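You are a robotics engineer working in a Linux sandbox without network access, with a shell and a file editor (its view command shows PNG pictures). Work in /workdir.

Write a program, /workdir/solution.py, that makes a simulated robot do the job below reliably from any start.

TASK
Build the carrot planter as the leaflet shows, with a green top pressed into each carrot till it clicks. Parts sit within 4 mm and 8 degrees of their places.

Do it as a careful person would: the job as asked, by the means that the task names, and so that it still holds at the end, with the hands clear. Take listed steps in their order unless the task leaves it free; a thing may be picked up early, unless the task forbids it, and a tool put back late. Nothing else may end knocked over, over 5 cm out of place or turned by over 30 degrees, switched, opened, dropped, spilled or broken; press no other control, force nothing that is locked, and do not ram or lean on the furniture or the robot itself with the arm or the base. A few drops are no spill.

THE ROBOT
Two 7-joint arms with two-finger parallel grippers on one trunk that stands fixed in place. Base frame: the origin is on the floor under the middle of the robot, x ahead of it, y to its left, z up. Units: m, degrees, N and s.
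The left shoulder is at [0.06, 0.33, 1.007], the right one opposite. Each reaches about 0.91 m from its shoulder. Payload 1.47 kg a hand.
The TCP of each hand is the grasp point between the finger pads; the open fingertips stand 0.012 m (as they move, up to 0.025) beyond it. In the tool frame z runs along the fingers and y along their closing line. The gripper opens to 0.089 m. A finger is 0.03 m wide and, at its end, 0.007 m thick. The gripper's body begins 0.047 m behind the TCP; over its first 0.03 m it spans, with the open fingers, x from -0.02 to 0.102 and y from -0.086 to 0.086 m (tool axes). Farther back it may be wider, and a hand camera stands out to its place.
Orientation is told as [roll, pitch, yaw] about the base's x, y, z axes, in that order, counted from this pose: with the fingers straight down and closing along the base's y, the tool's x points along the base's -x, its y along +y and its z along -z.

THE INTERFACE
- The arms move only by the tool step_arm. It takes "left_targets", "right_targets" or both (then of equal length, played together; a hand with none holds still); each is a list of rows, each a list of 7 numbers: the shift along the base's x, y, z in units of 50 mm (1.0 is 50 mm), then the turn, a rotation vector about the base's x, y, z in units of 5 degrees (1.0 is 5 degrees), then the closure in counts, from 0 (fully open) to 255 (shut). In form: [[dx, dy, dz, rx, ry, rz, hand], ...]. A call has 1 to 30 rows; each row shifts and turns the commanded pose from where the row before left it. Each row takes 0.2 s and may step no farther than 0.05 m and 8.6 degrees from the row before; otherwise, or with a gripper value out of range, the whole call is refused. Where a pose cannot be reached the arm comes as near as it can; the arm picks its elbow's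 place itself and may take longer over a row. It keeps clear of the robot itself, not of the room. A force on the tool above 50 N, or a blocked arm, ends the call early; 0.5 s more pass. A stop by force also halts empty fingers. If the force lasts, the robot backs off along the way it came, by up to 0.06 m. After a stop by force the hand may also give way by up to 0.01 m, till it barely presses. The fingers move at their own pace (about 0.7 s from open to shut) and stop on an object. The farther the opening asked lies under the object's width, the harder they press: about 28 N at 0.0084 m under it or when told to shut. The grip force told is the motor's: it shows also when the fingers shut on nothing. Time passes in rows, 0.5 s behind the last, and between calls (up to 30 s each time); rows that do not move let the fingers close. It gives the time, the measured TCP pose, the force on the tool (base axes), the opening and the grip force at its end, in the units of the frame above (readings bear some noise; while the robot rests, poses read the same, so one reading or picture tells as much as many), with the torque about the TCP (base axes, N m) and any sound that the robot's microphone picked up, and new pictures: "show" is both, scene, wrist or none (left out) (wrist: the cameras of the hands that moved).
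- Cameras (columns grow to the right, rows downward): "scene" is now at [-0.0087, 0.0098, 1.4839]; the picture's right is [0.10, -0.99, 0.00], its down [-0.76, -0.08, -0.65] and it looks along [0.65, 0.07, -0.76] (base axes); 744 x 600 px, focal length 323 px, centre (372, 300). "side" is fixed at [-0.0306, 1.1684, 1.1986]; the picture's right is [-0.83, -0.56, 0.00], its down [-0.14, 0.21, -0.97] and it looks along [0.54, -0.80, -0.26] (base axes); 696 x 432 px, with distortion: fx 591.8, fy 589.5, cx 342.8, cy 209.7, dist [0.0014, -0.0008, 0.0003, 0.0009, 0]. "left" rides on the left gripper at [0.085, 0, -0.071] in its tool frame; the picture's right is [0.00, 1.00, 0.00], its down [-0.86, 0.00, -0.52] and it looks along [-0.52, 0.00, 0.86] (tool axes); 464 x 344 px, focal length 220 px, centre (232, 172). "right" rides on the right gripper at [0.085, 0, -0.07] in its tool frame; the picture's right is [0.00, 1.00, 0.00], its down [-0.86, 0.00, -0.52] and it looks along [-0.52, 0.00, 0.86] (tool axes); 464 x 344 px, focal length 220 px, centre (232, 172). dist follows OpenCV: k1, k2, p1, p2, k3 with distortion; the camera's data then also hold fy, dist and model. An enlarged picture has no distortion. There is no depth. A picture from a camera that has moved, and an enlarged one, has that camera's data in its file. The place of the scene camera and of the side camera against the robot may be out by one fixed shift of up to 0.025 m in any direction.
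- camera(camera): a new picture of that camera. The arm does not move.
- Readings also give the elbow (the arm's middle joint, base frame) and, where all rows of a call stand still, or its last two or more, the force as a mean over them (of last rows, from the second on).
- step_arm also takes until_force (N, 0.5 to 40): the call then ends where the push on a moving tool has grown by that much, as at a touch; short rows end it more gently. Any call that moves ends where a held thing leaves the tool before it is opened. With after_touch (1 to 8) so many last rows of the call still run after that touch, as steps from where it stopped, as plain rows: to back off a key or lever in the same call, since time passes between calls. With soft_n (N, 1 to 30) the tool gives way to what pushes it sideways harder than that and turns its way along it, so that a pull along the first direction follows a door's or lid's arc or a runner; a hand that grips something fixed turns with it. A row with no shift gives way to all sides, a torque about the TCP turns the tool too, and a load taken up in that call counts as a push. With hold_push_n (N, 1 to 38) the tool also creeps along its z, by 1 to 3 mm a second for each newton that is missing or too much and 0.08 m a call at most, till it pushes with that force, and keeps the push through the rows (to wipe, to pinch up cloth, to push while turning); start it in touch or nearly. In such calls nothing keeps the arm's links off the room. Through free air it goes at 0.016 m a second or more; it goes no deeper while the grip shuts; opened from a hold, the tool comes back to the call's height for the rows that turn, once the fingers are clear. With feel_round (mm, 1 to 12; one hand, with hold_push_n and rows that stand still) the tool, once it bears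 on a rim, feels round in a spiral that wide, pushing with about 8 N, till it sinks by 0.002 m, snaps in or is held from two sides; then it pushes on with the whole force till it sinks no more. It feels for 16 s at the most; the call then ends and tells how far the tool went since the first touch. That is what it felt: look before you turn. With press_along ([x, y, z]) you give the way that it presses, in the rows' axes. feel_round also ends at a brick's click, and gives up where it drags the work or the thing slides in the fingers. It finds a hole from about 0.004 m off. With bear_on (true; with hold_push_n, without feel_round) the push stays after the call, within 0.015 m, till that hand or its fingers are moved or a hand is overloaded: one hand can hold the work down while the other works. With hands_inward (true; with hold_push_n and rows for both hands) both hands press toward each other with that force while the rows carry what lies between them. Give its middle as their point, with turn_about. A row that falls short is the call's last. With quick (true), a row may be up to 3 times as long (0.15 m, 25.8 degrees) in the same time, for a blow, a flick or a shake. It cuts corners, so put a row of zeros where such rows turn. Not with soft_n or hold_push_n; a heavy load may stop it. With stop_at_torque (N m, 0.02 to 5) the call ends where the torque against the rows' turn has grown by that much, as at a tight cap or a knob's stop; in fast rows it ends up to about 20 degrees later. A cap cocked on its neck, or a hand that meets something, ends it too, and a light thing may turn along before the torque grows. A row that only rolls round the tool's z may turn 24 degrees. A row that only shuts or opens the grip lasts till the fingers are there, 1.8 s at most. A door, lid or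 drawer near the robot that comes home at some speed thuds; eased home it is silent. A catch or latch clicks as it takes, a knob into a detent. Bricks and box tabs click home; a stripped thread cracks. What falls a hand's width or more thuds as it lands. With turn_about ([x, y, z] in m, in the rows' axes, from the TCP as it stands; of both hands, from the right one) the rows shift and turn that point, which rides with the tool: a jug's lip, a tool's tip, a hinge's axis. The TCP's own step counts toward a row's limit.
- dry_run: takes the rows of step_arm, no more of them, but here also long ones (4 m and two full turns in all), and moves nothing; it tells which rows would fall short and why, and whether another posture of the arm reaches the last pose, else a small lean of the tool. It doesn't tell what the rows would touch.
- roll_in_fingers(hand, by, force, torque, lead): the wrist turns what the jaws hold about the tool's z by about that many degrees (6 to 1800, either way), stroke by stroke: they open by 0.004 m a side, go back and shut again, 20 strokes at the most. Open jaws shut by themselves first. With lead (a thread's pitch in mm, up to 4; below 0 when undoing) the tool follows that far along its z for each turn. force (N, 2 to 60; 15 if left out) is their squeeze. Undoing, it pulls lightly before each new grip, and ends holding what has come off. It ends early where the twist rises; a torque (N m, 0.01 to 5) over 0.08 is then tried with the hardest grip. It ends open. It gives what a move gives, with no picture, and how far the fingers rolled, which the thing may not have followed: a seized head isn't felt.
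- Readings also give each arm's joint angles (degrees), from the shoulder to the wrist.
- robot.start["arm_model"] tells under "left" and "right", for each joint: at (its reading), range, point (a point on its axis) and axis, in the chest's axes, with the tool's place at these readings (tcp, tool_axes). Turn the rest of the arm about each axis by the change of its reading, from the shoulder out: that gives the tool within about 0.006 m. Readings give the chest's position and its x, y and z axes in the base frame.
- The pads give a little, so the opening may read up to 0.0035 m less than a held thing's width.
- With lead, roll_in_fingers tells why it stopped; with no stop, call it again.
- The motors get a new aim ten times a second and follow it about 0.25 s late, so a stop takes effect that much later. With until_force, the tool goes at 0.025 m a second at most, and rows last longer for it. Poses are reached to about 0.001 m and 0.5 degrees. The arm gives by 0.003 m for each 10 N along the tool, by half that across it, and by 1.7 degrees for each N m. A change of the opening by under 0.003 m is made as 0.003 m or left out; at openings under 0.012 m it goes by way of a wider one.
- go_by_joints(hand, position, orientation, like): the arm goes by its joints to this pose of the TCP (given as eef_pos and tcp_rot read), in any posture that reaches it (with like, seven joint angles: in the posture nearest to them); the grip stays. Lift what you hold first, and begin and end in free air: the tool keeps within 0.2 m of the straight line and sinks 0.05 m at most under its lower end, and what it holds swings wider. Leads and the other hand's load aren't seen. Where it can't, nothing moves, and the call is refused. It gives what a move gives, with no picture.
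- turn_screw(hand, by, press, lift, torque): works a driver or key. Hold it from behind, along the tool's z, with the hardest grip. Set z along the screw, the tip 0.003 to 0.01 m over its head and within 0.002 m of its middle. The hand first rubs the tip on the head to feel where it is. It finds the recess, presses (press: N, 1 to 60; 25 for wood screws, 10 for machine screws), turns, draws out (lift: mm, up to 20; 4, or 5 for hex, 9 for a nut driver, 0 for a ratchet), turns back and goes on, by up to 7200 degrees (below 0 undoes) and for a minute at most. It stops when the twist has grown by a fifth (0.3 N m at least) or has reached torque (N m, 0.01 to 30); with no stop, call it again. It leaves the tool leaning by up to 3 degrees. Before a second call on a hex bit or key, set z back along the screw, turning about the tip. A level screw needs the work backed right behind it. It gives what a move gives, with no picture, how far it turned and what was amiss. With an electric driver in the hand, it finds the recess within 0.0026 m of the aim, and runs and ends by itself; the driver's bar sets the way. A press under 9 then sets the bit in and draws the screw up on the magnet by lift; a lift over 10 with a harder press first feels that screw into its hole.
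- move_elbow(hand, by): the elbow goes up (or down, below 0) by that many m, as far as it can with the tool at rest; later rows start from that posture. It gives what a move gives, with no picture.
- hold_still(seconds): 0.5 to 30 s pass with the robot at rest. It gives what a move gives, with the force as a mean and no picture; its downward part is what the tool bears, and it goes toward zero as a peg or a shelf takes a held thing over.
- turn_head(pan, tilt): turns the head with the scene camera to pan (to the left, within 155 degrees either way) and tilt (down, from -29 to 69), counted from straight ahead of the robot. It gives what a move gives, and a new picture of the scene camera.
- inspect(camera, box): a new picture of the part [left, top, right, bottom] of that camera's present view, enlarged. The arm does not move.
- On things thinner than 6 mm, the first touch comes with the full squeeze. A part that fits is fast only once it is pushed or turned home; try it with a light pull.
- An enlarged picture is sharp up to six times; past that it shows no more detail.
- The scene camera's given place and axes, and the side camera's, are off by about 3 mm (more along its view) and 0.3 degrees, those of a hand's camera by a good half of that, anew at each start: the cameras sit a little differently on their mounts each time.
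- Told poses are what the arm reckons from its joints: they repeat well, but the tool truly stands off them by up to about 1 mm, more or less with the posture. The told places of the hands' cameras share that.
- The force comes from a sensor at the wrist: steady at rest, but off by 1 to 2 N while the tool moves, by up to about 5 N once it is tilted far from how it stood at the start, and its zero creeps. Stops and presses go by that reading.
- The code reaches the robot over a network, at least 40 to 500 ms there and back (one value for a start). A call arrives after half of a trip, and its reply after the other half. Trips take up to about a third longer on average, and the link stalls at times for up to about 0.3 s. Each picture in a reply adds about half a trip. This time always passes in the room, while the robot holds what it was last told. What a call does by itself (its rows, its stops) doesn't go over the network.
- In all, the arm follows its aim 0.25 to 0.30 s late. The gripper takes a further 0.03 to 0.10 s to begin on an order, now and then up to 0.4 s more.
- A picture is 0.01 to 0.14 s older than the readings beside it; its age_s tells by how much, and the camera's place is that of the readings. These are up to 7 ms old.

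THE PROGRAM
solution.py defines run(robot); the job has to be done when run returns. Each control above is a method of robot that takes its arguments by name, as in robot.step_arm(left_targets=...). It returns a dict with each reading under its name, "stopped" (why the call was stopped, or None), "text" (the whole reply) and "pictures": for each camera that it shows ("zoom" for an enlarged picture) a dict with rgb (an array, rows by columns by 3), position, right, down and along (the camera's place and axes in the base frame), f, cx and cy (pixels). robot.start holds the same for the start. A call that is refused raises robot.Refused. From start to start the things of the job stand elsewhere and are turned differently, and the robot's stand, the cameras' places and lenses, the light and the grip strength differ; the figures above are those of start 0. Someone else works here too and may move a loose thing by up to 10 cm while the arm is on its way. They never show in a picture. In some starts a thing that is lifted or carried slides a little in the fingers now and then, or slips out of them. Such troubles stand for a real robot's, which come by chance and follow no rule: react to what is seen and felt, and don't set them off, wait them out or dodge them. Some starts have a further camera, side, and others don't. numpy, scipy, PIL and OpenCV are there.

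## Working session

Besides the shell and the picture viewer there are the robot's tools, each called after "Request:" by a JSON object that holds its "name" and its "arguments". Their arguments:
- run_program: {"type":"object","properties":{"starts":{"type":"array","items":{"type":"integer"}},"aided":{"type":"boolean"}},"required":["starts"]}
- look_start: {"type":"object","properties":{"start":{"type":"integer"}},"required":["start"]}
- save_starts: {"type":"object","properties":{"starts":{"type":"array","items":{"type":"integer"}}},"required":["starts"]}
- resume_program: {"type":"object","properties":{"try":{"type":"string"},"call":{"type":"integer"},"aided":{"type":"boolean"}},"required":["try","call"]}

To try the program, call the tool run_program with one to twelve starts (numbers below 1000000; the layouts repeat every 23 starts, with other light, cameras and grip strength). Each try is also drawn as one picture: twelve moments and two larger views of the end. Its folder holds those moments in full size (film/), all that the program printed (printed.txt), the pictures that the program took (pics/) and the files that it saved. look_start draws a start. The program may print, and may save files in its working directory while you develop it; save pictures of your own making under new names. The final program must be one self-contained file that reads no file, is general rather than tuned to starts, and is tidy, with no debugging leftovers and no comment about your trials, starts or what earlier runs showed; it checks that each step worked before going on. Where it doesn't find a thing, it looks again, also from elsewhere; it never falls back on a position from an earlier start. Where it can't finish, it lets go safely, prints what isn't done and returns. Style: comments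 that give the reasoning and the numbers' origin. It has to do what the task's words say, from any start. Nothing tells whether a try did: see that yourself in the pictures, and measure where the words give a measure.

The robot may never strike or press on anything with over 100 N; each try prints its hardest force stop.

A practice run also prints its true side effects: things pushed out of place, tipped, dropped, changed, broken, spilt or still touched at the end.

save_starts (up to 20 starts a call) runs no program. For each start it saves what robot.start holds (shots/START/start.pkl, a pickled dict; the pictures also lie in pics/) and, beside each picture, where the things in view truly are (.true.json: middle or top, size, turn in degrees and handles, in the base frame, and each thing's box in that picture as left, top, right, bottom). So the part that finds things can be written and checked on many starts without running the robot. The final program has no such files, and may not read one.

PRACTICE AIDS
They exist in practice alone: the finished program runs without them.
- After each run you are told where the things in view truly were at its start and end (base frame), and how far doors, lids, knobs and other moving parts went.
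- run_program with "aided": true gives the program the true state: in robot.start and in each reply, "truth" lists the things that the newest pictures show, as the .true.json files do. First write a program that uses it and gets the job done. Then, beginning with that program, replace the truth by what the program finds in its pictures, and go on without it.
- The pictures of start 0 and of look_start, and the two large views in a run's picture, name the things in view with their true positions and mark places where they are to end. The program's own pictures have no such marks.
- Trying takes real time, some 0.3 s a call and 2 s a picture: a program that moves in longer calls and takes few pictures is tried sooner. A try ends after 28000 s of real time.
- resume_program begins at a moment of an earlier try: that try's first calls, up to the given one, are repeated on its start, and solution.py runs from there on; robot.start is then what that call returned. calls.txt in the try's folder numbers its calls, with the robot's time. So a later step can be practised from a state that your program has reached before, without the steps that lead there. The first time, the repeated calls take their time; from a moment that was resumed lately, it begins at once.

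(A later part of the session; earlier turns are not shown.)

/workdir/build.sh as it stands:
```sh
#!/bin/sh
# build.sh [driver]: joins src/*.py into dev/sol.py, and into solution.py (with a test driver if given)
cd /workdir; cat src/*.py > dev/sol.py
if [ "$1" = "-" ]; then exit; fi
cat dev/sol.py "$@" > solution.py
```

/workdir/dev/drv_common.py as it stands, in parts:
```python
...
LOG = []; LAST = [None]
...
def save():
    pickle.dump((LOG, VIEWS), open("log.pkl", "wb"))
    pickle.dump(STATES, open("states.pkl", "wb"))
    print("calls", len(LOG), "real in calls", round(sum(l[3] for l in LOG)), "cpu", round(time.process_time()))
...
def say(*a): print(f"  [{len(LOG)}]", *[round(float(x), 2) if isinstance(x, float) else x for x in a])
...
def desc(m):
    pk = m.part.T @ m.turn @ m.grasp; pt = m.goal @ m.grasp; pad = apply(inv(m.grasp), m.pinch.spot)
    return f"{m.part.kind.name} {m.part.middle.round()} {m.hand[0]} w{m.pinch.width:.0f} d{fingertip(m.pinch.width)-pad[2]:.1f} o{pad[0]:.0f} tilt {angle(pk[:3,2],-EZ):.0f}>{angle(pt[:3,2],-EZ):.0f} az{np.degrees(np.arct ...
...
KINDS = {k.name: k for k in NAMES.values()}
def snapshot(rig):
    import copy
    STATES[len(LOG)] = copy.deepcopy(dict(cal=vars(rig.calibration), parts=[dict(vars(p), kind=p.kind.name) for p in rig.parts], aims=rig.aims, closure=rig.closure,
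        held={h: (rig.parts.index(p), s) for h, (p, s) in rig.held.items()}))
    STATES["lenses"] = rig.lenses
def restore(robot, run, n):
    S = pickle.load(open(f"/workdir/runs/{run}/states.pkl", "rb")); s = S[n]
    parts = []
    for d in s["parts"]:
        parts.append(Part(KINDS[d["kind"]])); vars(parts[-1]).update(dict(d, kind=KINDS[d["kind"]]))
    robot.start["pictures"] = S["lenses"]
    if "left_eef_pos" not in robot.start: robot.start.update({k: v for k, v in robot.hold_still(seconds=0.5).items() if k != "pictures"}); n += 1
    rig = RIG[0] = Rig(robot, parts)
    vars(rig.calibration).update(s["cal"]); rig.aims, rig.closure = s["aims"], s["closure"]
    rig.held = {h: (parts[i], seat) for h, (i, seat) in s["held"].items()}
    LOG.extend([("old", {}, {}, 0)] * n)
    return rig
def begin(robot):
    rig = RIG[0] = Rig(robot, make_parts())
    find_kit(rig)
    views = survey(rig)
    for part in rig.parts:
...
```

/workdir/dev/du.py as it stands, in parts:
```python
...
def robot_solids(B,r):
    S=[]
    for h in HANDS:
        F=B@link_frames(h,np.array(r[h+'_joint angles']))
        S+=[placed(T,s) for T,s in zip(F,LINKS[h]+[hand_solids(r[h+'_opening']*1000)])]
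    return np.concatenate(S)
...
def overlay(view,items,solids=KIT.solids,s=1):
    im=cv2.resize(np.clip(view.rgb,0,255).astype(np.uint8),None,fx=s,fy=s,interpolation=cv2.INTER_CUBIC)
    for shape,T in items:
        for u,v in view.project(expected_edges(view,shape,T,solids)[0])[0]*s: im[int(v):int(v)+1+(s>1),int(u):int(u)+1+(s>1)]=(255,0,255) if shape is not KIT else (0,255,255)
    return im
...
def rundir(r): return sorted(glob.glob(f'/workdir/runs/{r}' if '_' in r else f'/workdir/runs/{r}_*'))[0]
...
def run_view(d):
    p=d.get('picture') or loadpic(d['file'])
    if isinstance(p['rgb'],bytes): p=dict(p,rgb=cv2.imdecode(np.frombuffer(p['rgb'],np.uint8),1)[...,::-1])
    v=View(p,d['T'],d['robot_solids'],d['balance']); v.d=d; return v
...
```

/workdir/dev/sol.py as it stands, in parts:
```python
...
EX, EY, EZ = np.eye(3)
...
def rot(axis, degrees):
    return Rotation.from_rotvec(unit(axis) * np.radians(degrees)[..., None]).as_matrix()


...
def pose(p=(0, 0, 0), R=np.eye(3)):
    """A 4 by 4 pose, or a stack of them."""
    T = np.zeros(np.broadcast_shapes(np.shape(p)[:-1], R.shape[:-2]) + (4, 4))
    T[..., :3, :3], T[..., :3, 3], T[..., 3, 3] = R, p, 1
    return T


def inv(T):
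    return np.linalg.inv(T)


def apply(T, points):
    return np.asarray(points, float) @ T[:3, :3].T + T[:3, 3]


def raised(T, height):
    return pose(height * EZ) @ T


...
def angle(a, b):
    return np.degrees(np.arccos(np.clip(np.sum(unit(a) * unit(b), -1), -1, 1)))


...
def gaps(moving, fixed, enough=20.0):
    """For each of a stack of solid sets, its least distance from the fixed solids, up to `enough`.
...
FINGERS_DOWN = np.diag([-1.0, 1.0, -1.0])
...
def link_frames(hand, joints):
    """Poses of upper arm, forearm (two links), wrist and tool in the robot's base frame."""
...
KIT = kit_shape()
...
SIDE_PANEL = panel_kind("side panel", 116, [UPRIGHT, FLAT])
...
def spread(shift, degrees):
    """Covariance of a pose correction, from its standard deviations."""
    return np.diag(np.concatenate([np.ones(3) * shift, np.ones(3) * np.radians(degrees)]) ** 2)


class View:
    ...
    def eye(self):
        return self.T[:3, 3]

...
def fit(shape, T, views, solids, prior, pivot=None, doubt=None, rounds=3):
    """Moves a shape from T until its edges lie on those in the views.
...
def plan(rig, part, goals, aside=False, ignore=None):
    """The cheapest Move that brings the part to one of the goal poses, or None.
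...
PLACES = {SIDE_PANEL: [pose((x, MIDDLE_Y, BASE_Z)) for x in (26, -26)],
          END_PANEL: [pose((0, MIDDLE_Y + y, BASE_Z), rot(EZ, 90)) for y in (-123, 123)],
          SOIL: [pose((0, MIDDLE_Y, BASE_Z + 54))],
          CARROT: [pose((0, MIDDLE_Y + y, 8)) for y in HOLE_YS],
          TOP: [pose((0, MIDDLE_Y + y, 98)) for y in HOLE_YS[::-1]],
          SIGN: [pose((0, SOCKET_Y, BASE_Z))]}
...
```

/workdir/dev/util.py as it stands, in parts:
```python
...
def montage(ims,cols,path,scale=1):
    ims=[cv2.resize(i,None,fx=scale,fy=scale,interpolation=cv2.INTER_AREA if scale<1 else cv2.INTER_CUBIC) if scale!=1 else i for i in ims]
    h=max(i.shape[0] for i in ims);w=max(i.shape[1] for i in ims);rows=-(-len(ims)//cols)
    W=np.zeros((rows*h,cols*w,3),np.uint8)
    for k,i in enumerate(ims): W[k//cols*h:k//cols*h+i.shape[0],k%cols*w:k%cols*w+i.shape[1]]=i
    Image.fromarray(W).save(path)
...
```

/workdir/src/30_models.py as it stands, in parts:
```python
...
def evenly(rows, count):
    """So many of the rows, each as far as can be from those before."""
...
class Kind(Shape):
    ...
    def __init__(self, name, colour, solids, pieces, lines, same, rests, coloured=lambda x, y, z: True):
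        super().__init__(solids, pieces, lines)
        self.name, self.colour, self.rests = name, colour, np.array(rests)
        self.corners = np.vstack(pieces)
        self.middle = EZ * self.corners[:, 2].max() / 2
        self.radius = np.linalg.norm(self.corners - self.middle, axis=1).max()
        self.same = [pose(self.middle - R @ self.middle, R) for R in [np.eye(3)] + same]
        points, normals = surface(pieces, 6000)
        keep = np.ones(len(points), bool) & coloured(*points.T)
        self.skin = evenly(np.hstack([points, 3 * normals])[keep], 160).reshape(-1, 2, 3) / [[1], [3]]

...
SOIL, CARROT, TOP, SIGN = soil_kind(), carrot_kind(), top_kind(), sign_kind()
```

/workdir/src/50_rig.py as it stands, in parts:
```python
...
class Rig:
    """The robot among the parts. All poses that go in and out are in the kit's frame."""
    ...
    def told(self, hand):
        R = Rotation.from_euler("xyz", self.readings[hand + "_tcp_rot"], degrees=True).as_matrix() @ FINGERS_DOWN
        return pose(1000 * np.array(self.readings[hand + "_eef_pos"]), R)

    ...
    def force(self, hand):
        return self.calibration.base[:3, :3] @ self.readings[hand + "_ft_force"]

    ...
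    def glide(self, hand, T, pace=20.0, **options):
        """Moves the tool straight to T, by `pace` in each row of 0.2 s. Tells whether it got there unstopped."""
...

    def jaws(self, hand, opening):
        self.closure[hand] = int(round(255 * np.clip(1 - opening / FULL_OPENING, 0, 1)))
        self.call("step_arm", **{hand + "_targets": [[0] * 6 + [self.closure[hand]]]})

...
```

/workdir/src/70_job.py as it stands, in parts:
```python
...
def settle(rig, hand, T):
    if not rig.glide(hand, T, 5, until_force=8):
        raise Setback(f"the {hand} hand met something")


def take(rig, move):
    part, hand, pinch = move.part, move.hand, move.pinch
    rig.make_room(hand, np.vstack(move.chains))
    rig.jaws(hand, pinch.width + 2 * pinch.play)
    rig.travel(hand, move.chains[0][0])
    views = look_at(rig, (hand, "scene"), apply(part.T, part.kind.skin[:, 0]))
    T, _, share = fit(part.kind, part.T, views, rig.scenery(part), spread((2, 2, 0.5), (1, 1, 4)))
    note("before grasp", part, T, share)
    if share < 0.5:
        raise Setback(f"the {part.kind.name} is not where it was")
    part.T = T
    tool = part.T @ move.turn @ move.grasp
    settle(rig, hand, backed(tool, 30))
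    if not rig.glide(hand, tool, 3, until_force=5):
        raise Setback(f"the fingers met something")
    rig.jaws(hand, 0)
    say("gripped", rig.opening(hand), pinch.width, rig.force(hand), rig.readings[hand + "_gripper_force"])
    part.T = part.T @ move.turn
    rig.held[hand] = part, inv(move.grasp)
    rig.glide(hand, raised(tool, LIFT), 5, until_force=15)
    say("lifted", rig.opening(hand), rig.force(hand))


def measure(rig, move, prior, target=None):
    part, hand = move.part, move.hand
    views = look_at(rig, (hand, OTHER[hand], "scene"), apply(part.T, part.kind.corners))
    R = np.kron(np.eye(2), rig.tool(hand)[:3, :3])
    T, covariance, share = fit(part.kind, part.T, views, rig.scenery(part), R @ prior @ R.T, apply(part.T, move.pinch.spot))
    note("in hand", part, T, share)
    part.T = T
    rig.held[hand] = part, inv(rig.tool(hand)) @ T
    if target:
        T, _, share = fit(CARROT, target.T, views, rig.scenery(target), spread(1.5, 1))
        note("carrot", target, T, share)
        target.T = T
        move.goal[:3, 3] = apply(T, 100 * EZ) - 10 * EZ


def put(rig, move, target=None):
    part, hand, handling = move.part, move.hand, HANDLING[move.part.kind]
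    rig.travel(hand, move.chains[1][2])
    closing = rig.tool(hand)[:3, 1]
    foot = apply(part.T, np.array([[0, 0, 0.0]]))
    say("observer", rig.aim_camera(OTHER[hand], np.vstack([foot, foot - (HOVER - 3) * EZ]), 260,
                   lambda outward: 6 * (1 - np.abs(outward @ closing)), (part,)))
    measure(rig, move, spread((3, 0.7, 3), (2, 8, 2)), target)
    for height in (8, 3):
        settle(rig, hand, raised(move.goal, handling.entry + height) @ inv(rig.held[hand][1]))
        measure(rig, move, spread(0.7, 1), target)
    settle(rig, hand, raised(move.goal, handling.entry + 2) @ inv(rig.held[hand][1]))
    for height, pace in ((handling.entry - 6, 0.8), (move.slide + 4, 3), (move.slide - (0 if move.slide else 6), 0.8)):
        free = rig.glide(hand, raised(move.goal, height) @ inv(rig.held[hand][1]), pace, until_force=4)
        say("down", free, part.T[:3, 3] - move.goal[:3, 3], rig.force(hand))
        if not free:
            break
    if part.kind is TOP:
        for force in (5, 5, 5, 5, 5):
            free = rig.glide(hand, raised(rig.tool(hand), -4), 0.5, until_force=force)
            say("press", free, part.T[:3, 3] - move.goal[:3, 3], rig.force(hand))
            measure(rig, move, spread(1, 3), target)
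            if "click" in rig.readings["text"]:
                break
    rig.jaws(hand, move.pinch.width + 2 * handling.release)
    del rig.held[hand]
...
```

```bash
cd /workdir/dev && cat > c12.py <<'E'
from du import *
C=[];M=[];P=[];Q=[];H=[]
for r in glob.glob('/workdir/runs/00[89]_*'):
    L,D=pickle.load(open(r+'/log.pkl','rb'))[:2]
    for c,kw,r,dt in L:
        if c=='go_by_joints':
            h=kw['hand'];C.append(kw['orientation']);M.append(r[h+'_tcp_rot']);P.append(kw['position']);Q.append(r[h+'_eef_pos']);H.append(h=='left')
C,M,P,Q,H=map(np.array,(C,M,P,Q,H));print(len(C))
k=P[:,2]<1.25;C,M,P,Q,H=C[k],M[k],P[k]*1000,Q[k]*1000,H[k]
print('pos',(Q-P).std(0),(Q-P.round()).std(0),(Q-P.round()).mean(0))
RC=Rotation.from_euler('xyz',C,degrees=True);RM=Rotation.from_euler('xyz',M,degrees=True)
print('raw',(RM*RC.inv()).as_rotvec(degrees=True).std(0))
for nm,F in (('told',np.eye(3)),('tool',FINGERS_DOWN),('flip',np.diag([1.,-1,-1]))):
  F=Rotation.from_matrix(F)
  for seq in ('xyz','XYZ','rv'):
    for g in (0.0087,np.radians(.5),.009):
        e=(RC*F).as_rotvec() if seq=='rv' else (RC*F).as_euler(seq)
        e=np.round(e/g)*g
        R=(Rotation.from_rotvec(e) if seq=='rv' else Rotation.from_euler(seq,e))*F.inv()
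        d=(RM*R.inv()).as_rotvec(degrees=True)
        print(nm,seq,round(g,5),d[H].std(0),d[~H].std(0),d.mean(0))
E
python c12.py
```

```text
161
pos [0.34 0.42 0.41] [0.45 0.54 0.51] [ 0.01 -0.03  0.03]
raw [0.13 0.13 0.15]
told xyz 0.0087 [0.16 0.18 0.2 ] [0.18 0.19 0.23] [-0.01  0.02  0.01]
told xyz 0.00873 [0.15 0.17 0.22] [0.2  0.2  0.23] [ 0.03 -0.   -0.  ]
told xyz 0.009 [0.2 0.2 0.2] [0.2  0.18 0.19] [-0.01  0.06  0.01]
told XYZ 0.0087 [0.17 0.21 0.22] [0.2  0.2  0.21] [-0.    0.02 -0.  ]
told XYZ 0.00873 [0.2  0.23 0.2 ] [0.18 0.21 0.21] [-0.01  0.    0.02]
told XYZ 0.009 [0.2  0.21 0.2 ] [0.2  0.17 0.2 ] [0.01 0.   0.01]
told rv 0.0087 [0.18 0.18 0.2 ] [0.17 0.16 0.21] [-0.02  0.02  0.02]
told rv 0.00873 [0.15 0.18 0.19] [0.17 0.16 0.2 ] [-0.03 -0.03 -0.02]
told rv 0.009 [0.19 0.23 0.2 ] [0.17 0.18 0.24] [0.03 0.04 0.02]
tool xyz 0.0087 [0.16 0.18 0.18] [0.18 0.16 0.23] [ 0.02 -0.03  0.  ]
tool xyz 0.00873 [0.15 0.17 0.22] [0.2  0.2  0.23] [ 0.03 -0.   -0.  ]
tool xyz 0.009 [0.2  0.18 0.21] [0.21 0.17 0.19] [-0.01  0.06  0.  ]
tool XYZ 0.0087 [0.18 0.2  0.21] [0.2  0.2  0.21] [-0.02  0.02 -0.  ]
tool XYZ 0.00873 [0.2  0.23 0.2 ] [0.18 0.21 0.21] [-0.01  0.    0.02]
tool XYZ 0.009 [0.21 0.21 0.22] [0.21 0.17 0.19] [ 0.01 -0.    0.01]
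tool rv 0.0087 [0.19 0.18 0.19] [0.18 0.19 0.17] [ 0.01  0.02 -0.01]
tool rv 0.00873 [0.18 0.19 0.17] [0.17 0.18 0.17] [-0.   -0.01 -0.  ]
tool rv 0.009 [0.16 0.2  0.17] [0.17 0.17 0.16] [-0.01 -0.01  0.01]
flip xyz 0.0087 [0.16 0.18 0.2 ] [0.18 0.16 0.24] [ 0.02 -0.03  0.02]
flip xyz 0.00873 [0.15 0.17 0.22] [0.2  0.2  0.23] [ 0.03 -0.   -0.  ]
flip xyz 0.009 [0.2  0.18 0.21] [0.21 0.17 0.19] [-0.01  0.06  0.01]
flip XYZ 0.0087 [0.19 0.21 0.22] [0.2  0.2  0.21] [-0.01  0.02 -0.  ]
flip XYZ 0.00873 [0.2  0.23 0.2 ] [0.18 0.21 0.21] [-0.01  0.    0.02]
flip XYZ 0.009 [0.21 0.21 0.2 ] [0.21 0.17 0.2 ] [0.01 0.   0.01]
flip rv 0.0087 [0.17 0.19 0.17] [0.18 0.17 0.17] [-0.    0.01  0.02]
flip rv 0.00873 [0.16 0.19 0.18] [0.18 0.17 0.17] [ 0.01  0.02 -0.01]
flip rv 0.009 [0.16 0.2  0.18] [0.18 0.16 0.2 ] [0.02 0.02 0.01]
```

```bash
cd /workdir/dev && cat > c12.py <<'E'
from du import *
for run in ('009','011'):
    L,D=pickle.load(open(rundir(run)+'/log.pkl','rb'))[:2]
    p0=1000*np.array(L[0][2]['left_eef_pos']);print(p0)
    Q=np.array([1000*np.array(r['left_eef_pos']) for c,kw,r,dt in L if 'left_targets' in kw or kw.get('hand')=='left'])
    K=''.join(('g' if c[0]=='g' else 'X' if r['stopped'] else 's') for c,kw,r,dt in L if 'left_targets' in kw or kw.get('hand')=='left')
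    print(K)
    for a in range(3): print(''.join(str(int(round(v*10))%10) for v in Q[:,a]))
    z=np.exp(2j*np.pi*Q).mean(0);print(np.abs(z),np.angle(z)/2/np.pi)
E
python c12.py
```

```text
[ 376.4  268.8 1105.8]
gggggggsgsssssssssssggssssssssssssXsssgsssssssssssggssssssssssssssXsssggsssssssssssg
617351336898711114351701227583799233353224506934270262657633465712121362300933421171
099435308746765432324709412259189009230176146641909559570829709882096620788068882289
098304756579791020074872774295509300482922275022060575406844212925255147633283944285
[0.22 0.16 0.05] [ 0.25 -0.1   0.23]
[ 376.4  268.8 1105.8]
gggggggsgssssggsssssssssssssssssXssXssssssssXsssssss
1952437294002248619353275475669897248269077170528939
2148356835214256643613419092029433024864664292008036
7617433334366357259899333629696452852628951128022381
[0.03 0.2  0.14] [-0.16  0.28  0.34]
```

```bash
cd /workdir
python - <<'E'
p='src/50_rig.py'; s=open(p).read()
b=s.index('    def jaws(')
s=s[:b]+'''    def lower(self, hand, by, pace, **options):
        return self.glide(hand, raised(self.calibration.base @ self.aims[hand], -by), pace, **options)

    def trim(self, hand, T, points):
        """Brings some points of the tool's frame right over or under the spots that the pose T gives them.

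        The arm only moves in steps of 1 mm and half a degree, but a mix of both moves the points finer.
        """
        now, goal, aim = self.told(hand), inv(self.calibration.base) @ T, self.aims[hand]
        turns = Rotation.from_rotvec(list(itertools.product((0, -0.5, 0.5, -1, 1), repeat=3)), degrees=True)
        misses = apply(goal, points) - now[:3, 3] - points @ now[:3, :3].T @ turns.inv().as_matrix()
        shifts = np.round(misses.mean(1))
        slants = np.degrees((turns * Rotation.from_matrix(now[:3, :3] @ goal[:3, :3].T)).magnitude())
        costs = np.linalg.norm((misses - shifts[:, None]) * (1, 1, 0.3), axis=2).max(1) + 0.15 * slants
        best = costs.argmin()
        if shifts[0, :2].any() or costs[0] > costs[best] + 0.15:
            self.glide(hand, self.calibration.base @ pose(aim[:3, 3] + shifts[best], turns[best].as_matrix() @ aim[:3, :3]))

'''+s[b:]
open(p,'w').write(s)
p='src/30_models.py'; s=open(p).read()
s=s.replace("        keep = np.ones(len(points), bool)","        self.points = evenly(points, 40)\n        keep = np.ones(len(points), bool)")
open(p,'w').write(s)
p='src/70_job.py'; s=open(p).read()
s=s.replace("part.kind.skin[:, 0]","part.kind.points").replace("apply(part.T, part.kind.corners)","apply(part.T, part.kind.points)")
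a=s.index("    for height in (8, 3):"); b=s.index("    if part.kind is TOP:")
s=s[:a]+'''    snapshot(rig)
    for attempt in range(8):
        settle(rig, hand, raised(move.goal, handling.entry + 3) @ inv(rig.held[hand][1]))
        measure(rig, move, spread(0.8, 1.5), target)
        seat = rig.held[hand][1]
        points = apply(move.goal, part.kind.corners)
        points = points[points[:, 2] < points[:, 2].min() + 0.5]
        own = apply(inv(move.goal), points)
        rig.trim(hand, raised(move.goal, handling.entry + 2) @ inv(seat), apply(seat, own))
        miss = lambda: (lambda d: np.r_[d.min(0), d.max(0)].round(1))(apply(part.T, own) - points - handling.entry * EZ)
        before, zero = miss(), rig.force(hand)
        free = rig.lower(hand, 6, 0.6, until_force=2.5)
        say("ENTER", free, before, miss(), rig.force(hand) - zero)
        if free and (rig.force(hand) - zero)[2] < 1.2:
            break
    for height, pace in ((move.slide + 4, 3), (move.slide - (0 if move.slide else 6), 0.8)):
        free = rig.glide(hand, raised(move.goal, height) @ inv(rig.held[hand][1]), pace, until_force=4)
        say("down", free, part.T[:3, 3] - move.goal[:3, 3], rig.force(hand))
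        if not free:
            break
'''+s[b:]
open(p,'w').write(s)
E
cat > dev/d2.py <<'E'
def run(robot):
    try:
        rig = restore(robot, *RESUME) if RESUME else begin(robot)
        for kind, places in PLACES.items():
            for place in places[sum(p.kind is kind and p.place is not None for p in rig.parts):]:
                snapshot(rig)
                goals = [place @ pose(R=rot(EZ, a)) for a in range(0, 180, 15)] if kind is TOP else [place]
                ms = [m for m in (plan(rig, p, goals) for p in rig.parts if p.kind is kind and p.place is None) if m]
                if not ms: print("NO PLAN", kind.name); continue
                m = min(ms, key=lambda m: m.cost)
                print(len(LOG), desc(m), rig.readings["t"])
                take(rig, m)
                put(rig, m, min((p for p in rig.parts if p.kind is CARROT), key=lambda p: np.linalg.norm(p.middle - place[:3, 3])) if kind is TOP else None)
    except Exception: print(traceback.format_exc()[-500:])
    finally:
        save()
        print("." * 1700)
RESUME = None
E
./build.sh dev/drv_common.py dev/d2.py
```

```text
(no output)
```

Request:
{"name": "run_program", "arguments": {"starts": [2], "aided": true}}

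```text
start 2: the program ran to its end; ended at 189 s after 108 calls; force stops 0; side effects: cp end0 is still touched; picture: runs/012_start2/film.png
truly, at the start (base frame, m): long side panel middle [0.624, 0.126, 0.775], turned -87.0 degrees; short end panel middle [0.572, 0.374, 0.775], turned -87.0 degrees; long side panel middle [0.578, 0.124, 0.775], turned -87.0 degrees; short end panel middle [0.568, 0.454, 0.775], turned -87.0 degrees; soil board middle [0.514, 0.12, 0.764], turned -87.0 degrees; wooden carrot middle [0.464, 0.29, 0.76], turned 48.0 degrees; wooden carrot middle [0.469, 0.416, 0.76], turned -85.0 degrees; wooden carrot middle [0.483, 0.476, 0.76], turned -122.0 degrees; wooden carrot middle [0.61, 0.376, 0.76], turned 165.0 degrees; wooden carrot middle [0.603, 0.65, 0.752], turned 80.0 degrees; garden sign middle [0.776, -0.156, 0.811], turned -87.0 degrees; carrot top middle [0.828, -0.144, 0.75], turned -119.0 degrees; carrot top middle [0.589, -0.203, 0.754], turned -14.0 degrees; carrot top middle [0.857, -0.215, 0.746], turned 123.0 degrees; carrot top middle [0.725, -0.217, 0.754], turned 166.0 degrees; carrot top middle [0.581, -0.136, 0.754], turned -20.0 degrees
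truly, at the end (base frame, m): long side panel middle [0.739, 0.152, 0.791], turned -87.0 degrees; short end panel middle [0.593, 0.328, 0.898], turned -91.0 degrees; long side panel middle [0.688, 0.149, 0.791], turned -87.0 degrees; short end panel middle [0.568, 0.454, 0.775], turned -87.0 degrees; soil board middle [0.514, 0.12, 0.764], turned -87.0 degrees; wooden carrot middle [0.464, 0.29, 0.76], turned 48.0 degrees; wooden carrot middle [0.469, 0.416, 0.76], turned -85.0 degrees; wooden carrot middle [0.483, 0.476, 0.76], turned -122.0 degrees; wooden carrot middle [0.61, 0.376, 0.76], turned 165.0 degrees; wooden carrot middle [0.603, 0.65, 0.752], turned 80.0 degrees; garden sign middle [0.776, -0.156, 0.811], turned -87.0 degrees; carrot top middle [0.828, -0.144, 0.75], turned -119.0 degrees; carrot top middle [0.589, -0.203, 0.754], turned -14.0 degrees; carrot top middle [0.857, -0.215, 0.746], turned 123.0 degrees; carrot top middle [0.725, -0.217, 0.754], turned 166.0 degrees; carrot top middle [0.581, -0.136, 0.754], turned -20.0 degrees
  [105] gripped 6.1 6 [-0.02 -0.4   0.7 ] 22.8
  [106] lifted 6.1 [ 0.37 -0.62  0.3 ]
REFUSED 108 go_by_joints was refused: it found no way there; nothing moved [ -19.5   31.4    3.    85.4 -145.9  -58.7   52.7] [ -11.6   41.8   28.4   77.5 -101.8    3.1   54.2]
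solution.py", line 997, in swing
    reply = self.call("go_by_joints", hand=hand, position=(points[-1] / 1000).tolist(),
                      orientation=euler.tolist(), like=goal.tolist())
  File "solution.py", line 1460, in call
    try: r = _call(self, control, **kw)
             ~~~~~^^^^^^^^^^^^^^^^^^^^^
  File "solution.py", line 863, in call
    raise Setback(f"{control} was refused: {refusal}") from None
<run_path>.Setback: go_by_joints was refused: it found no way there; nothing moved

calls 108 real in calls 143 cpu 33
....................................................................................................................................................................................................................................................................................................................................................................................................................................................................................................................................................................................................................................................................................................................................................................................................................................................................................................................................................................................................................................................................................................................................................................................................................................................................................................................................................................................................................................................................................................................................................................................................................................................................................................................................................................
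```

```bash
cd /workdir && cat runs/012_start2/printed.txt | tr -s ' .'
```

```text
27 side panel [-92. -0. 28.] l w6 d13.0 o0 tilt 1>0 az-90 slide 0 cost 4.0 37.9
 [31] before grasp side panel [-91.5 -0.1 0.5] tilt 0.7 share 0.98 moved [-0.1 -0. -0. ] [-0.1 -0. -0.1] err [-0.65 0.25 -0.12] 0
 [34] gripped 6.1 6 [-0. 0. 0.6] 23.4
 [35] lifted 6.1 [ 0.49 -0.13 0. ]
 [39] observer True
 [42] in hand side panel [ 27.1 20.3 109.6] tilt 1.3 share 0.83 moved [ 1.1 -0.1 -0.9] [-0.1 -1.3 -0.2] err [ 0.46 -0.14 -0.09] 0
 [46] in hand side panel [26.5 20.2 85.2] tilt 0.4 share 0.87 moved [0.1 0. 0.3] [ 0. -0.2 0.1] err [ 0.25 0.7 -0.46] 1
 [48] ENTER False [-0.9 -0.1 2.1 0.1 -0.1 2.6] [-1.3 -0. -0.8 0.2 -0. -0.1] [ 0.38 -0.32 0.5 ]
 [52] in hand side panel [26.3 20.4 85. ] tilt 0.2 share 0.88 moved [-0. 0.7 0.5] [ 0. -0. -0.] err [ 0.32 -0.19 -0.67] 2
 [54] ENTER False [-0.6 0.1 2.3 0.1 0.1 3.5] [-0.9 0.8 0.3 0.2 0.8 0.7] [-0.49 0.23 0.1 ]
 [58] in hand side panel [26. 19.5 84.4] tilt 0.2 share 0.86 moved [-0. -0.3 -1.1] [ 0.1 -0. -0.1] err [-0.09 -0.03 -0.24] 1
 [60] ENTER True [-0.6 -0.4 0.6 0.7 -0.4 2.3] [ 0.6 -0.1 -5.1 1.5 -0. -3.4] [1. 0.05 0.1 ]
 [61] down True [0.35 0.3 3.69] [ 1.99 -0.21 -0.8 ]
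 [62] down False [ 0.41 -0.51 -0.41] [-0.8 0.04 1.2 ]
 [67] built in side panel [26.1 20. 16.6] tilt 0.8 share 0.79 moved [ 0.1 -0. 0.6] [-0.1 -0.8 0. ] err [ 0.73 0.44 -0.07] 0
67 side panel [-138. -0. 28.] l w6 d13.0 o0 tilt 1>0 az-90 slide 0 cost 2.3 120.2
 [73] before grasp side panel [-137.1 -0.1 0.6] tilt 1.1 share 0.89 moved [ 0. -0. -0.2] [-0.3 0.2 -0.2] err [-0.37 -0.1 -0.02] 0
 [76] gripped 6.1 6 [ 0.19 -0.21 0.2 ] 22.9
 [77] lifted 6.1 [ 0.08 -0.4 -0.3 ]
 [81] observer True
 [84] in hand side panel [-25.3 19.9 110.1] tilt 0.8 share 0.91 moved [ 0.8 -0.6 0.2] [-0. -0.7 -0.1] err [ 0.45 0.48 -0.53] 0
 [88] in hand side panel [-26. 19.9 85.3] tilt 0.3 share 0.85 moved [-0.3 0.3 0.3] [0. 0.1 0. ] err [-0.04 -0.32 -0.33] 1
 [89] ENTER True [-0.5 -0.2 2.8 0.5 -0.1 3.8] [ 0. 0.1 -2.7 0.3 0.1 -2.1] [ 0.6 -0.03 0.3 ]
 [90] down True [-0.05 0.07 3.49] [ 0.29 -0.22 -0.2 ]
 [91] down False [ 0.34 -0.33 0.39] [-0.01 -0.2 0.8 ]
 [95] built in side panel [-27.1 20. 16.2] tilt 0.6 share 0.92 moved [-1.1 -0. 0.2] [-0.1 0.6 -0.2] err [-0.73 0.73 -0.44] 0
95 end panel [-130. 250. 28.] l w6 d5.0 o-0 tilt 20>20 az-0 slide 29 cost 16.6 165.9
 [102] before grasp end panel [-129.7 250.3 0.3] tilt 0.4 share 0.97 moved [-0. 0.3 -0.6] [-0.1 0.5 -0.2] err [ 0.18 0.07 -0.22] 0
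 [105] gripped 6.1 6 [-0.02 -0.4 0.7 ] 22.8
 [106] lifted 6.1 [ 0.37 -0.62 0.3 ]
REFUSED 108 go_by_joints was refused: it found no way there; nothing moved [ -19.5 31.4 3. 85.4 -145.9 -58.7 52.7] [ -11.6 41.8 28.4 77.5 -101.8 3.1 54.2]
solution.py", line 997, in swing
 reply = self.call("go_by_joints", hand=hand, position=(points[-1] / 1000).tolist(),
 orientation=euler.tolist(), like=goal.tolist())
 File "solution.py", line 1460, in call
 try: r = _call(self, control, **kw)
 ~~~~~^^^^^^^^^^^^^^^^^^^^^
 File "solution.py", line 863, in call
 raise Setback(f"{control} was refused: {refusal}") from None
<run_path>.Setback: go_by_joints was refused: it found no way there; nothing moved

calls 108 real in calls 143 cpu 33
.
```

```bash
cd /workdir/dev && cat > c11.py <<'E'
from du import *
L,D=pickle.load(open(rundir('012')+'/log.pkl','rb'))[:2]
B=D[-1]['base']; r=dict(L[-2][2])
a=np.array(r['left_joint angles']);b=np.array(L[-1][1]['like'])
for t in np.linspace(0,1,5):
    r['left_joint angles']=a+t*(b-a)
    S=robot_solids(B,r); n=len(S)//2
    T=B@link_frames('left',r['left_joint angles'])[4]
    print(gaps(S[None,:n],S[n:],500),T[:3,3],T[:3,2])
ims=[]
for i,d in enumerate(D):
    if d['n'] in (44,45,46):
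        v=run_view(d); T=[T for n,T in d['parts']][0]
        T=fit(SIDE_PANEL,T,[run_view(e) for e in D if e['n'] in (44,45,46)],KIT.solids,spread(1,2))[0]
        ims.append(overlay(v,[(SIDE_PANEL,T),(KIT,np.eye(4))],s=1 if d['camera']=='scene' else 1.7))
montage(ims,2,'/workdir/pics/m1.png')
E
python c11.py
```

```text
[500.] [-122.89  215.48  187.55] [ 0.26 -0.45 -0.85]
[500.] [-40.35 138.32 203.04] [ 0.49 -0.5  -0.71]
[500.] [ 26.23  73.1  232.32] [ 0.67 -0.49 -0.56]
[500.] [ 75.54  25.68 261.6 ] [ 0.79 -0.41 -0.45]
[500.] [106.73  -5.05 278.  ] [ 0.86 -0.29 -0.42]
```

```bash
cd /workdir/dev && cat > c12.py <<'E'
from du import *
def nimble(hand,q):
    T=link_frames(hand,q[...,None,:]+np.vstack([np.zeros(7),np.eye(7)]))[4]
    d=T[...,1:,:3,:]-T[...,:1,:3,:]
    J=(d*[212,212,212,1]).reshape(*d.shape[:-2],12)
    return np.linalg.svd(J,compute_uv=False)[...,5]
out=[]
for r in glob.glob('/workdir/runs/00[89]_*')+glob.glob('/workdir/runs/01[12]_*'):
    L,D=pickle.load(open(r+'/log.pkl','rb'))[:2]
    for c,kw,r,dt in L:
        if c=='go_by_joints':
            h=kw['hand'];q=np.array(kw['like'])
            out.append((nimble(h,q).round(2),np.abs(q-r[h+'_joint angles']).max().round() if r else 'REF',q.round(),np.round(prev[h+'_joint angles'])))
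        if 'left_eef_pos' in r: prev=r
out.sort(key=lambda o:o[0])
for o in out[:14]: print(*o)
print(np.percentile([o[0] for o in out],[10,25,50,75]))
print('crossing');
for o in out:
    if o[2][5]*o[3][5]<0: print(*o)
E
python c12.py | cut -c1-130 | head -32
```

```text
0.39 2.0 [  9.  60.  17.  36. -15.  85. 112.] [ 10.  45.  16.  57. -15.  84. 114.]
0.39 3.0 [  9.  60.  17.  36. -15.  85. 112.] [ 11.  35.  10.  70.  -8.  72. 114.]
0.43 3.0 [ -4.  46.   5.  68. -83.  -2.  90.] [  8.  43.  12.  71.  -8.  67. 113.]
0.44 3.0 [ -4.  46.   4.  68. -83.  -2.  90.] [  9.  43.  10.  71.  -8.  68. 113.]
0.53 REF [ -12.   42.   28.   77. -102.    3.   54.] [ -20.   31.    3.   85. -146.  -59.   53.]
0.69 7.0 [  92.    2. -106.  130.   23.   49.   28.] [ 123.   16. -142.  142.   30.   32.   38.]
0.72 4.0 [  93.    2. -107.  130.   22.   49.   29.] [ 124.   16. -143.  142.   29.   32.   38.]
0.74 3.0 [  94.    2. -108.  130.   22.   49.   29.] [ 125.   16. -144.  142.   29.   32.   38.]
0.87 3.0 [ 63. -12. -72. 119.  15.  66.  19.] [  91.    2. -105.  130.   23.   49.   28.]
0.88 3.0 [ 62. -12. -71. 119.  15.  66.  19.] [  90.    3. -104.  130.   23.   49.   28.]
0.89 3.0 [ 62. -12. -71. 119.  15.  66.  19.] [ 86.   3. -99. 130.  24.  49.  28.]
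0.9 2.0 [ 30. -13.  -0. 143. 137. -31. -92.] [-17.   8.   8. 121.  39.  37. -22.]
0.95 2.0 [ 11.  45.  14.  56. -13.  84. 114.] [ 14.  31.   8.  94.  -5.  54. 116.]
1.0 7.0 [  13.   -1.  -63.  134.   41.   70. -151.] [-11.  23. -33. 106.  56.  71. -57.]
[1.26 1.6  1.8  2.  ]
crossing
0.43 3.0 [ -4.  46.   5.  68. -83.  -2.  90.] [  8.  43.  12.  71.  -8.  67. 113.]
0.44 3.0 [ -4.  46.   4.  68. -83.  -2.  90.] [  9.  43.  10.  71.  -8.  68. 113.]
0.53 REF [ -12.   42.   28.   77. -102.    3.   54.] [ -20.   31.    3.   85. -146.  -59.   53.]
0.9 2.0 [ 30. -13.  -0. 143. 137. -31. -92.] [-17.   8.   8. 121.  39.  37. -22.]
1.13 4.0 [ 40.  -7.   1. 139. 133. -38. -73.] [  0.   3.  -6. 127.  40.  31. -14.]
1.27 1.0 [ 46.  -5.   4. 139. 133. -42. -66.] [ 19.  -1. -18. 133.  38.  27. -10.]
1.39 1.0 [ 22. -22.   5. 117.  67.  27. -74.] [ 43.  -5.  10. 139. 135. -46. -59.]
1.4 0.0 [ 22. -24.   4. 118.  67.  27. -74.] [ 44.  -7.   8. 142. 134. -46. -58.]
1.45 8.0 [ 51.  -5.   3. 139. 134. -46. -59.] [ 10.  -8. -11. 140.  35.  24.  -4.]
1.46 7.0 [ 50.  -7.   1. 142. 134. -46. -58.] [  8.  -9. -12. 142.  36.  24.  -6.]
1.46 0.0 [ 23. -23.   2. 117.  67.  29. -78.] [ 46.  -5.   4. 139. 133. -42. -66.]
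1.53 1.0 [ 18. -23.   3. 117.  67.  31. -82.] [ 35.  -7.   5. 139. 133. -38. -73.]
1.64 0.0 [ 16. -26.  -1. 119.  68.  34. -90.] [ 32. -12.  -2. 143. 136. -31. -91.]
```

View /workdir/pics/m1.png

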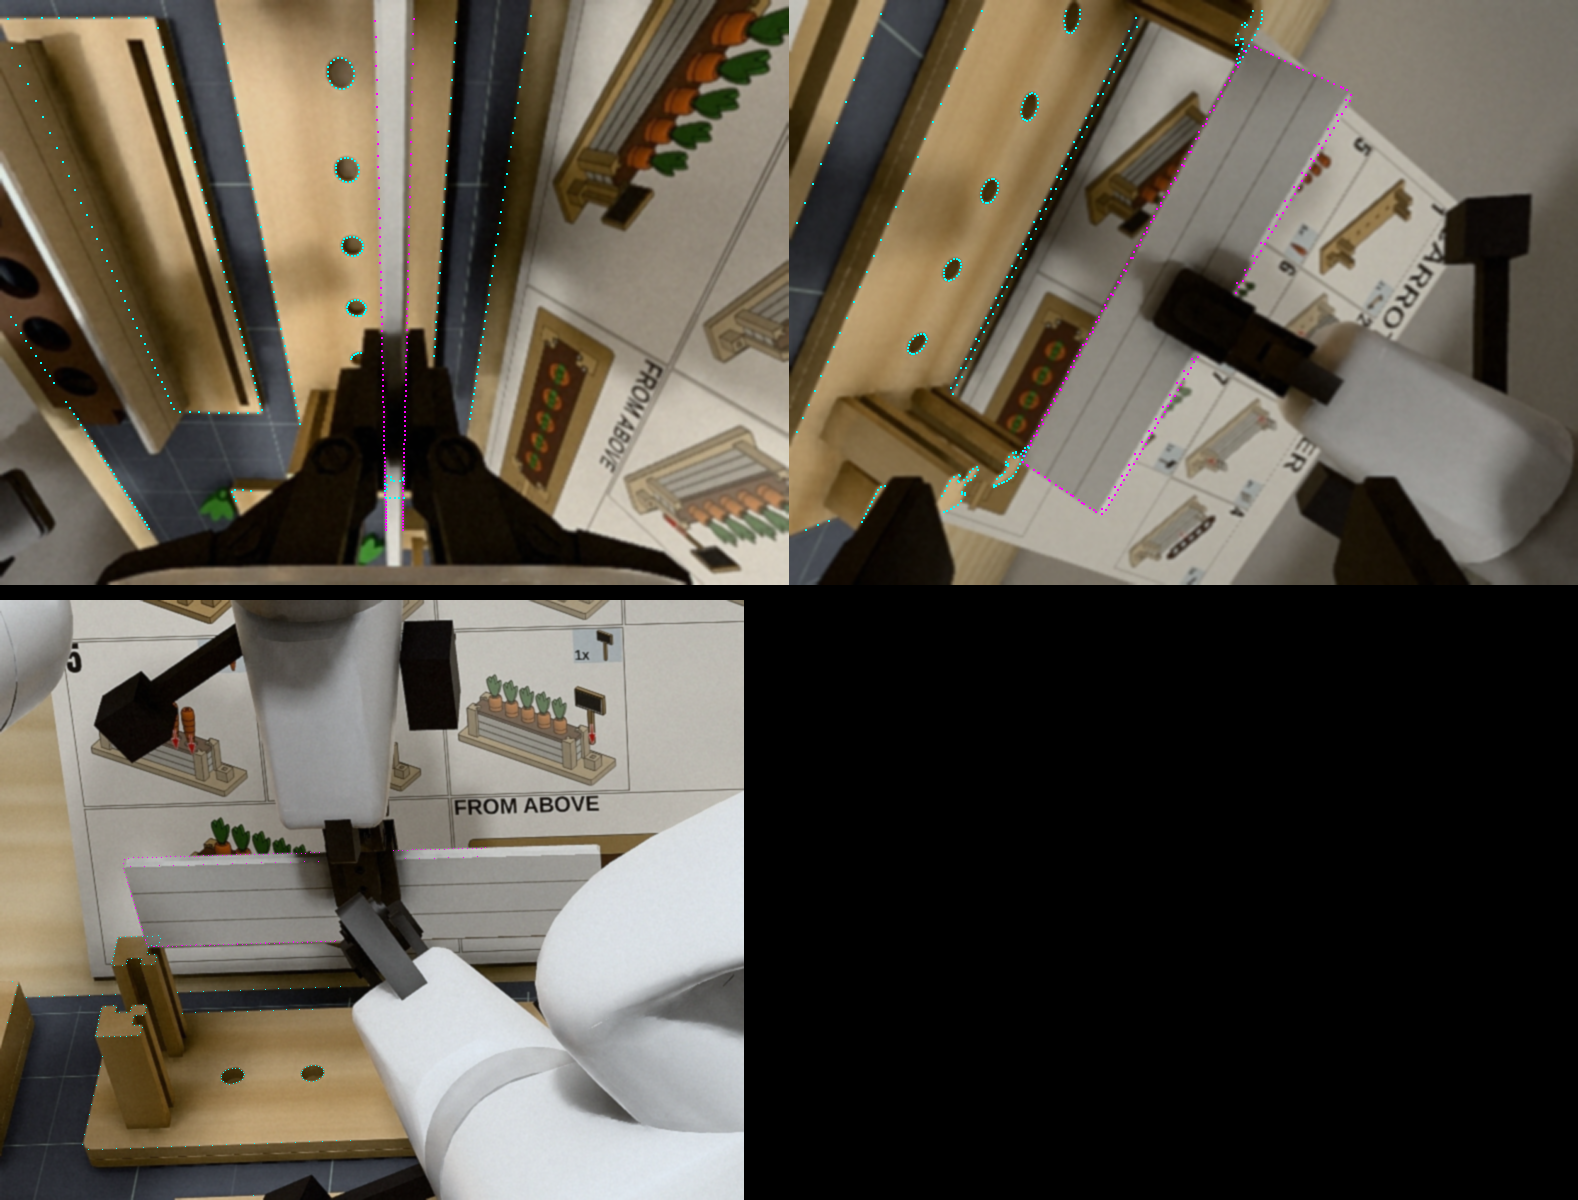

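```bash
cd /workdir && cat > dev/d3.py <<'E'
def run(robot):
    np.set_printoptions(precision=1, suppress=True)
    def gj(q, like=True):
        T = link_frames("left", q)[4]
        try:
            r = robot.go_by_joints(hand="left", position=(T[:3, 3] / 1000).tolist(), orientation=Rotation.from_matrix(T[:3, :3] @ FINGERS_DOWN).as_euler("xyz", degrees=True).tolist(), **({"like": q.tolist()} if like else {}))
            return np.array(r["left_joint angles"]) - q, r["t"], r["left_opening"]
        except robot.Refused as e: return str(e)
    a = np.array([-19.5, 31.4, 3., 85.4, -145.9, -58.7, 52.7]); b = np.array([-11.6, 41.8, 28.4, 77.5, -101.8, 3.1, 54.2])
    for t in (1, 0.95, 0.9, 0.8, 0.6, 1.05, 1.1, 1.2, 1.4, 1.6):
        r = gj(a + t * (b - a)); print(t, r)
        if not isinstance(r, str): print("  back", gj(a))
E
./build.sh dev/d3.py; tail -3 runs/012_start2/calls.txt
```

```text
105 184.6 s step_arm
106 187.4 s step_arm
107 188.8 s go_by_joints
```

Request:
{"name": "resume_program", "arguments": {"try": "012_start2", "call": 107}}

```text
start 2: the program ran to its end; ended at 199 s after 12 calls; force stops 0; side effects: cp end0 is still touched; picture: runs/013_start2/film.png
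truly, at the start (base frame, m): long side panel middle [0.624, 0.126, 0.775], turned -87.0 degrees; short end panel middle [0.572, 0.374, 0.775], turned -87.0 degrees; long side panel middle [0.578, 0.124, 0.775], turned -87.0 degrees; short end panel middle [0.568, 0.454, 0.775], turned -87.0 degrees; soil board middle [0.514, 0.12, 0.764], turned -87.0 degrees; wooden carrot middle [0.464, 0.29, 0.76], turned 48.0 degrees; wooden carrot middle [0.469, 0.416, 0.76], turned -85.0 degrees; wooden carrot middle [0.483, 0.476, 0.76], turned -122.0 degrees; wooden carrot middle [0.61, 0.376, 0.76], turned 165.0 degrees; wooden carrot middle [0.603, 0.65, 0.752], turned 80.0 degrees; garden sign middle [0.776, -0.156, 0.811], turned -87.0 degrees; carrot top middle [0.828, -0.144, 0.75], turned -119.0 degrees; carrot top middle [0.589, -0.203, 0.754], turned -14.0 degrees; carrot top middle [0.857, -0.215, 0.746], turned 123.0 degrees; carrot top middle [0.725, -0.217, 0.754], turned 166.0 degrees; carrot top middle [0.581, -0.136, 0.754], turned -20.0 degrees
truly, at the end (base frame, m): long side panel middle [0.739, 0.152, 0.791], turned -87.0 degrees; short end panel middle [0.593, 0.329, 0.898], turned -91.0 degrees; long side panel middle [0.688, 0.149, 0.791], turned -87.0 degrees; short end panel middle [0.568, 0.454, 0.775], turned -87.0 degrees; soil board middle [0.514, 0.12, 0.764], turned -87.0 degrees; wooden carrot middle [0.464, 0.29, 0.76], turned 48.0 degrees; wooden carrot middle [0.469, 0.416, 0.76], turned -85.0 degrees; wooden carrot middle [0.483, 0.476, 0.76], turned -122.0 degrees; wooden carrot middle [0.61, 0.376, 0.76], turned 165.0 degrees; wooden carrot middle [0.603, 0.65, 0.752], turned 80.0 degrees; garden sign middle [0.776, -0.156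, 0.811], turned -87.0 degrees; carrot top middle [0.828, -0.144, 0.75], turned -119.0 degrees; carrot top middle [0.589, -0.203, 0.754], turned -14.0 degrees; carrot top middle [0.857, -0.215, 0.746], turned 123.0 degrees; carrot top middle [0.725, -0.217, 0.754], turned 166.0 degrees; carrot top middle [0.581, -0.136, 0.754], turned -20.0 degrees
1 it found no way there; nothing moved
0.95 it found no way there; nothing moved
0.9 it found no way there; nothing moved
0.8 (array([ 0.8,  0.2, -0.7, -1.3, -3.9, -0.4,  4.5]), 191.7, 0.0061)
  back (array([ 2.1, -0.3, -3.1,  0.5,  1.9, -0.5, -1.5]), 193.8, 0.0061)
0.6 (array([ 2.7, -0.6, -4.1,  0.8,  5.2, -1.3, -3.4]), 195.6, 0.0061)
  back (array([ 2. , -0.1, -2.9,  0. ,  1.6, -0.6, -1.1]), 197.3, 0.0061)
1.05 it found no way there; nothing moved
1.1 it found no way there; nothing moved
1.2 it found no way there; nothing moved
1.4 it found no way there; nothing moved
1.6 it found no way there; nothing moved
```

```bash
cd /workdir && python - <<'E'
s=open('dev/d3.py').read()
s=s[:s.index("    for t in")]+'''    for t in (0.6, 1, 0.8, 0.85, 0.9, 1, 1.2, 0.6, 0): print(t, gj(a + t * (b - a)))
    up = np.array([0, -12, 0, 0, 0, 0, 0.])
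    for t in (0, 1, 0, 1.6, 0): print("up", t, gj(a + up + t * (b - a)))
    for d in (40, 60, 80, 100): print("q5", d, gj(a + up + [0, 0, 0, 0, d, 0, 0]), gj(a + up))
'''
open('dev/d3.py','w').write(s)
E
./build.sh dev/d3.py
```

```text
(no output)
```

Request:
{"name": "resume_program", "arguments": {"try": "012_start2", "call": 107}}

```text
start 2: the program ran to its end; ended at 215 s after 22 calls; force stops 0; side effects: cp end0 is still touched; picture: runs/014_start2/film.png
truly, at the start (base frame, m): long side panel middle [0.624, 0.126, 0.775], turned -87.0 degrees; short end panel middle [0.572, 0.374, 0.775], turned -87.0 degrees; long side panel middle [0.578, 0.124, 0.775], turned -87.0 degrees; short end panel middle [0.568, 0.454, 0.775], turned -87.0 degrees; soil board middle [0.514, 0.12, 0.764], turned -87.0 degrees; wooden carrot middle [0.464, 0.29, 0.76], turned 48.0 degrees; wooden carrot middle [0.469, 0.416, 0.76], turned -85.0 degrees; wooden carrot middle [0.483, 0.476, 0.76], turned -122.0 degrees; wooden carrot middle [0.61, 0.376, 0.76], turned 165.0 degrees; wooden carrot middle [0.603, 0.65, 0.752], turned 80.0 degrees; garden sign middle [0.776, -0.156, 0.811], turned -87.0 degrees; carrot top middle [0.828, -0.144, 0.75], turned -119.0 degrees; carrot top middle [0.589, -0.203, 0.754], turned -14.0 degrees; carrot top middle [0.857, -0.215, 0.746], turned 123.0 degrees; carrot top middle [0.725, -0.217, 0.754], turned 166.0 degrees; carrot top middle [0.581, -0.136, 0.754], turned -20.0 degrees
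truly, at the end (base frame, m): long side panel middle [0.739, 0.152, 0.791], turned -87.0 degrees; short end panel middle [0.605, 0.335, 1.004], turned -91.0 degrees; long side panel middle [0.688, 0.149, 0.791], turned -87.0 degrees; short end panel middle [0.568, 0.454, 0.775], turned -87.0 degrees; soil board middle [0.514, 0.12, 0.764], turned -87.0 degrees; wooden carrot middle [0.464, 0.29, 0.76], turned 48.0 degrees; wooden carrot middle [0.469, 0.416, 0.76], turned -85.0 degrees; wooden carrot middle [0.483, 0.476, 0.76], turned -122.0 degrees; wooden carrot middle [0.61, 0.376, 0.76], turned 165.0 degrees; wooden carrot middle [0.603, 0.65, 0.752], turned 80.0 degrees; garden sign middle [0.776, -0.156, 0.811], turned -87.0 degrees; carrot top middle [0.828, -0.144, 0.75], turned -119.0 degrees; carrot top middle [0.589, -0.203, 0.754], turned -14.0 degrees; carrot top middle [0.857, -0.215, 0.746], turned 123.0 degrees; carrot top middle [0.725, -0.217, 0.754], turned 166.0 degrees; carrot top middle [0.581, -0.136, 0.754], turned -20.0 degrees
0.6 (array([ 1. , -0.3, -1.5,  0.4,  2. , -0.5, -1.3]), 190.7, 0.0061)
1 (array([ 0.4, -0.2, -0.7,  0. , -0.1, -0.2,  0.6]), 192.1, 0.0061)
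0.8 (array([-2.9,  0.5,  4.2,  1.5,  2.5,  1.9, -4.9]), 193.3, 0.0061)
0.85 (array([ 1. , -0. , -1.4, -0.7, -1.6, -0.8,  2.2]), 194.4, 0.0061)
0.9 (array([-0.6,  0.1,  1.1, -0.2, -2.6,  0.6,  2.1]), 195.5, 0.0061)
1 (array([ 1.6, -0.5, -2.6, -0.2,  0.8, -1. ,  0.4]), 196.5, 0.0061)
1.2 (array([ 1.5, -0.6, -2.6, -0.1,  2. , -1.2, -0.7]), 197.7, 0.0061)
0.6 it found no way there; nothing moved
0 it found no way there; nothing moved
up 0 it found no way there; nothing moved
up 1 (array([-0.4,  0.1,  0.3,  0.1,  1.6, -0.3, -1.6]), 199.7, 0.0061)
up 0 it found no way there; nothing moved
up 1.6 (array([-1.3,  1. ,  2.9, -0.3, -1.8,  1.5,  0.1]), 201.8, 0.0061)
up 0 it found no way there; nothing moved
q5 40 it found no way there; nothing moved it found no way there; nothing moved
q5 60 it found no way there; nothing moved it found no way there; nothing moved
q5 80 (array([-0.7, -0.1,  0.9,  0.2,  0. ,  0.2, -0.3]), 206.3, 0.0061) (array([ 1.6, -0.1, -2.2,  0.2,  1. , -0.2, -0.9]), 208.8, 0.0061)
q5 100 (array([-1.7,  0.1,  2.3, -0.1, -0.4,  0.4, -0.4]), 211.8, 0.0061) (array([ 1.5, -0.1, -1.8,  0.1,  0.5, -0.1, -0.2]), 214.7, 0.0061)
```

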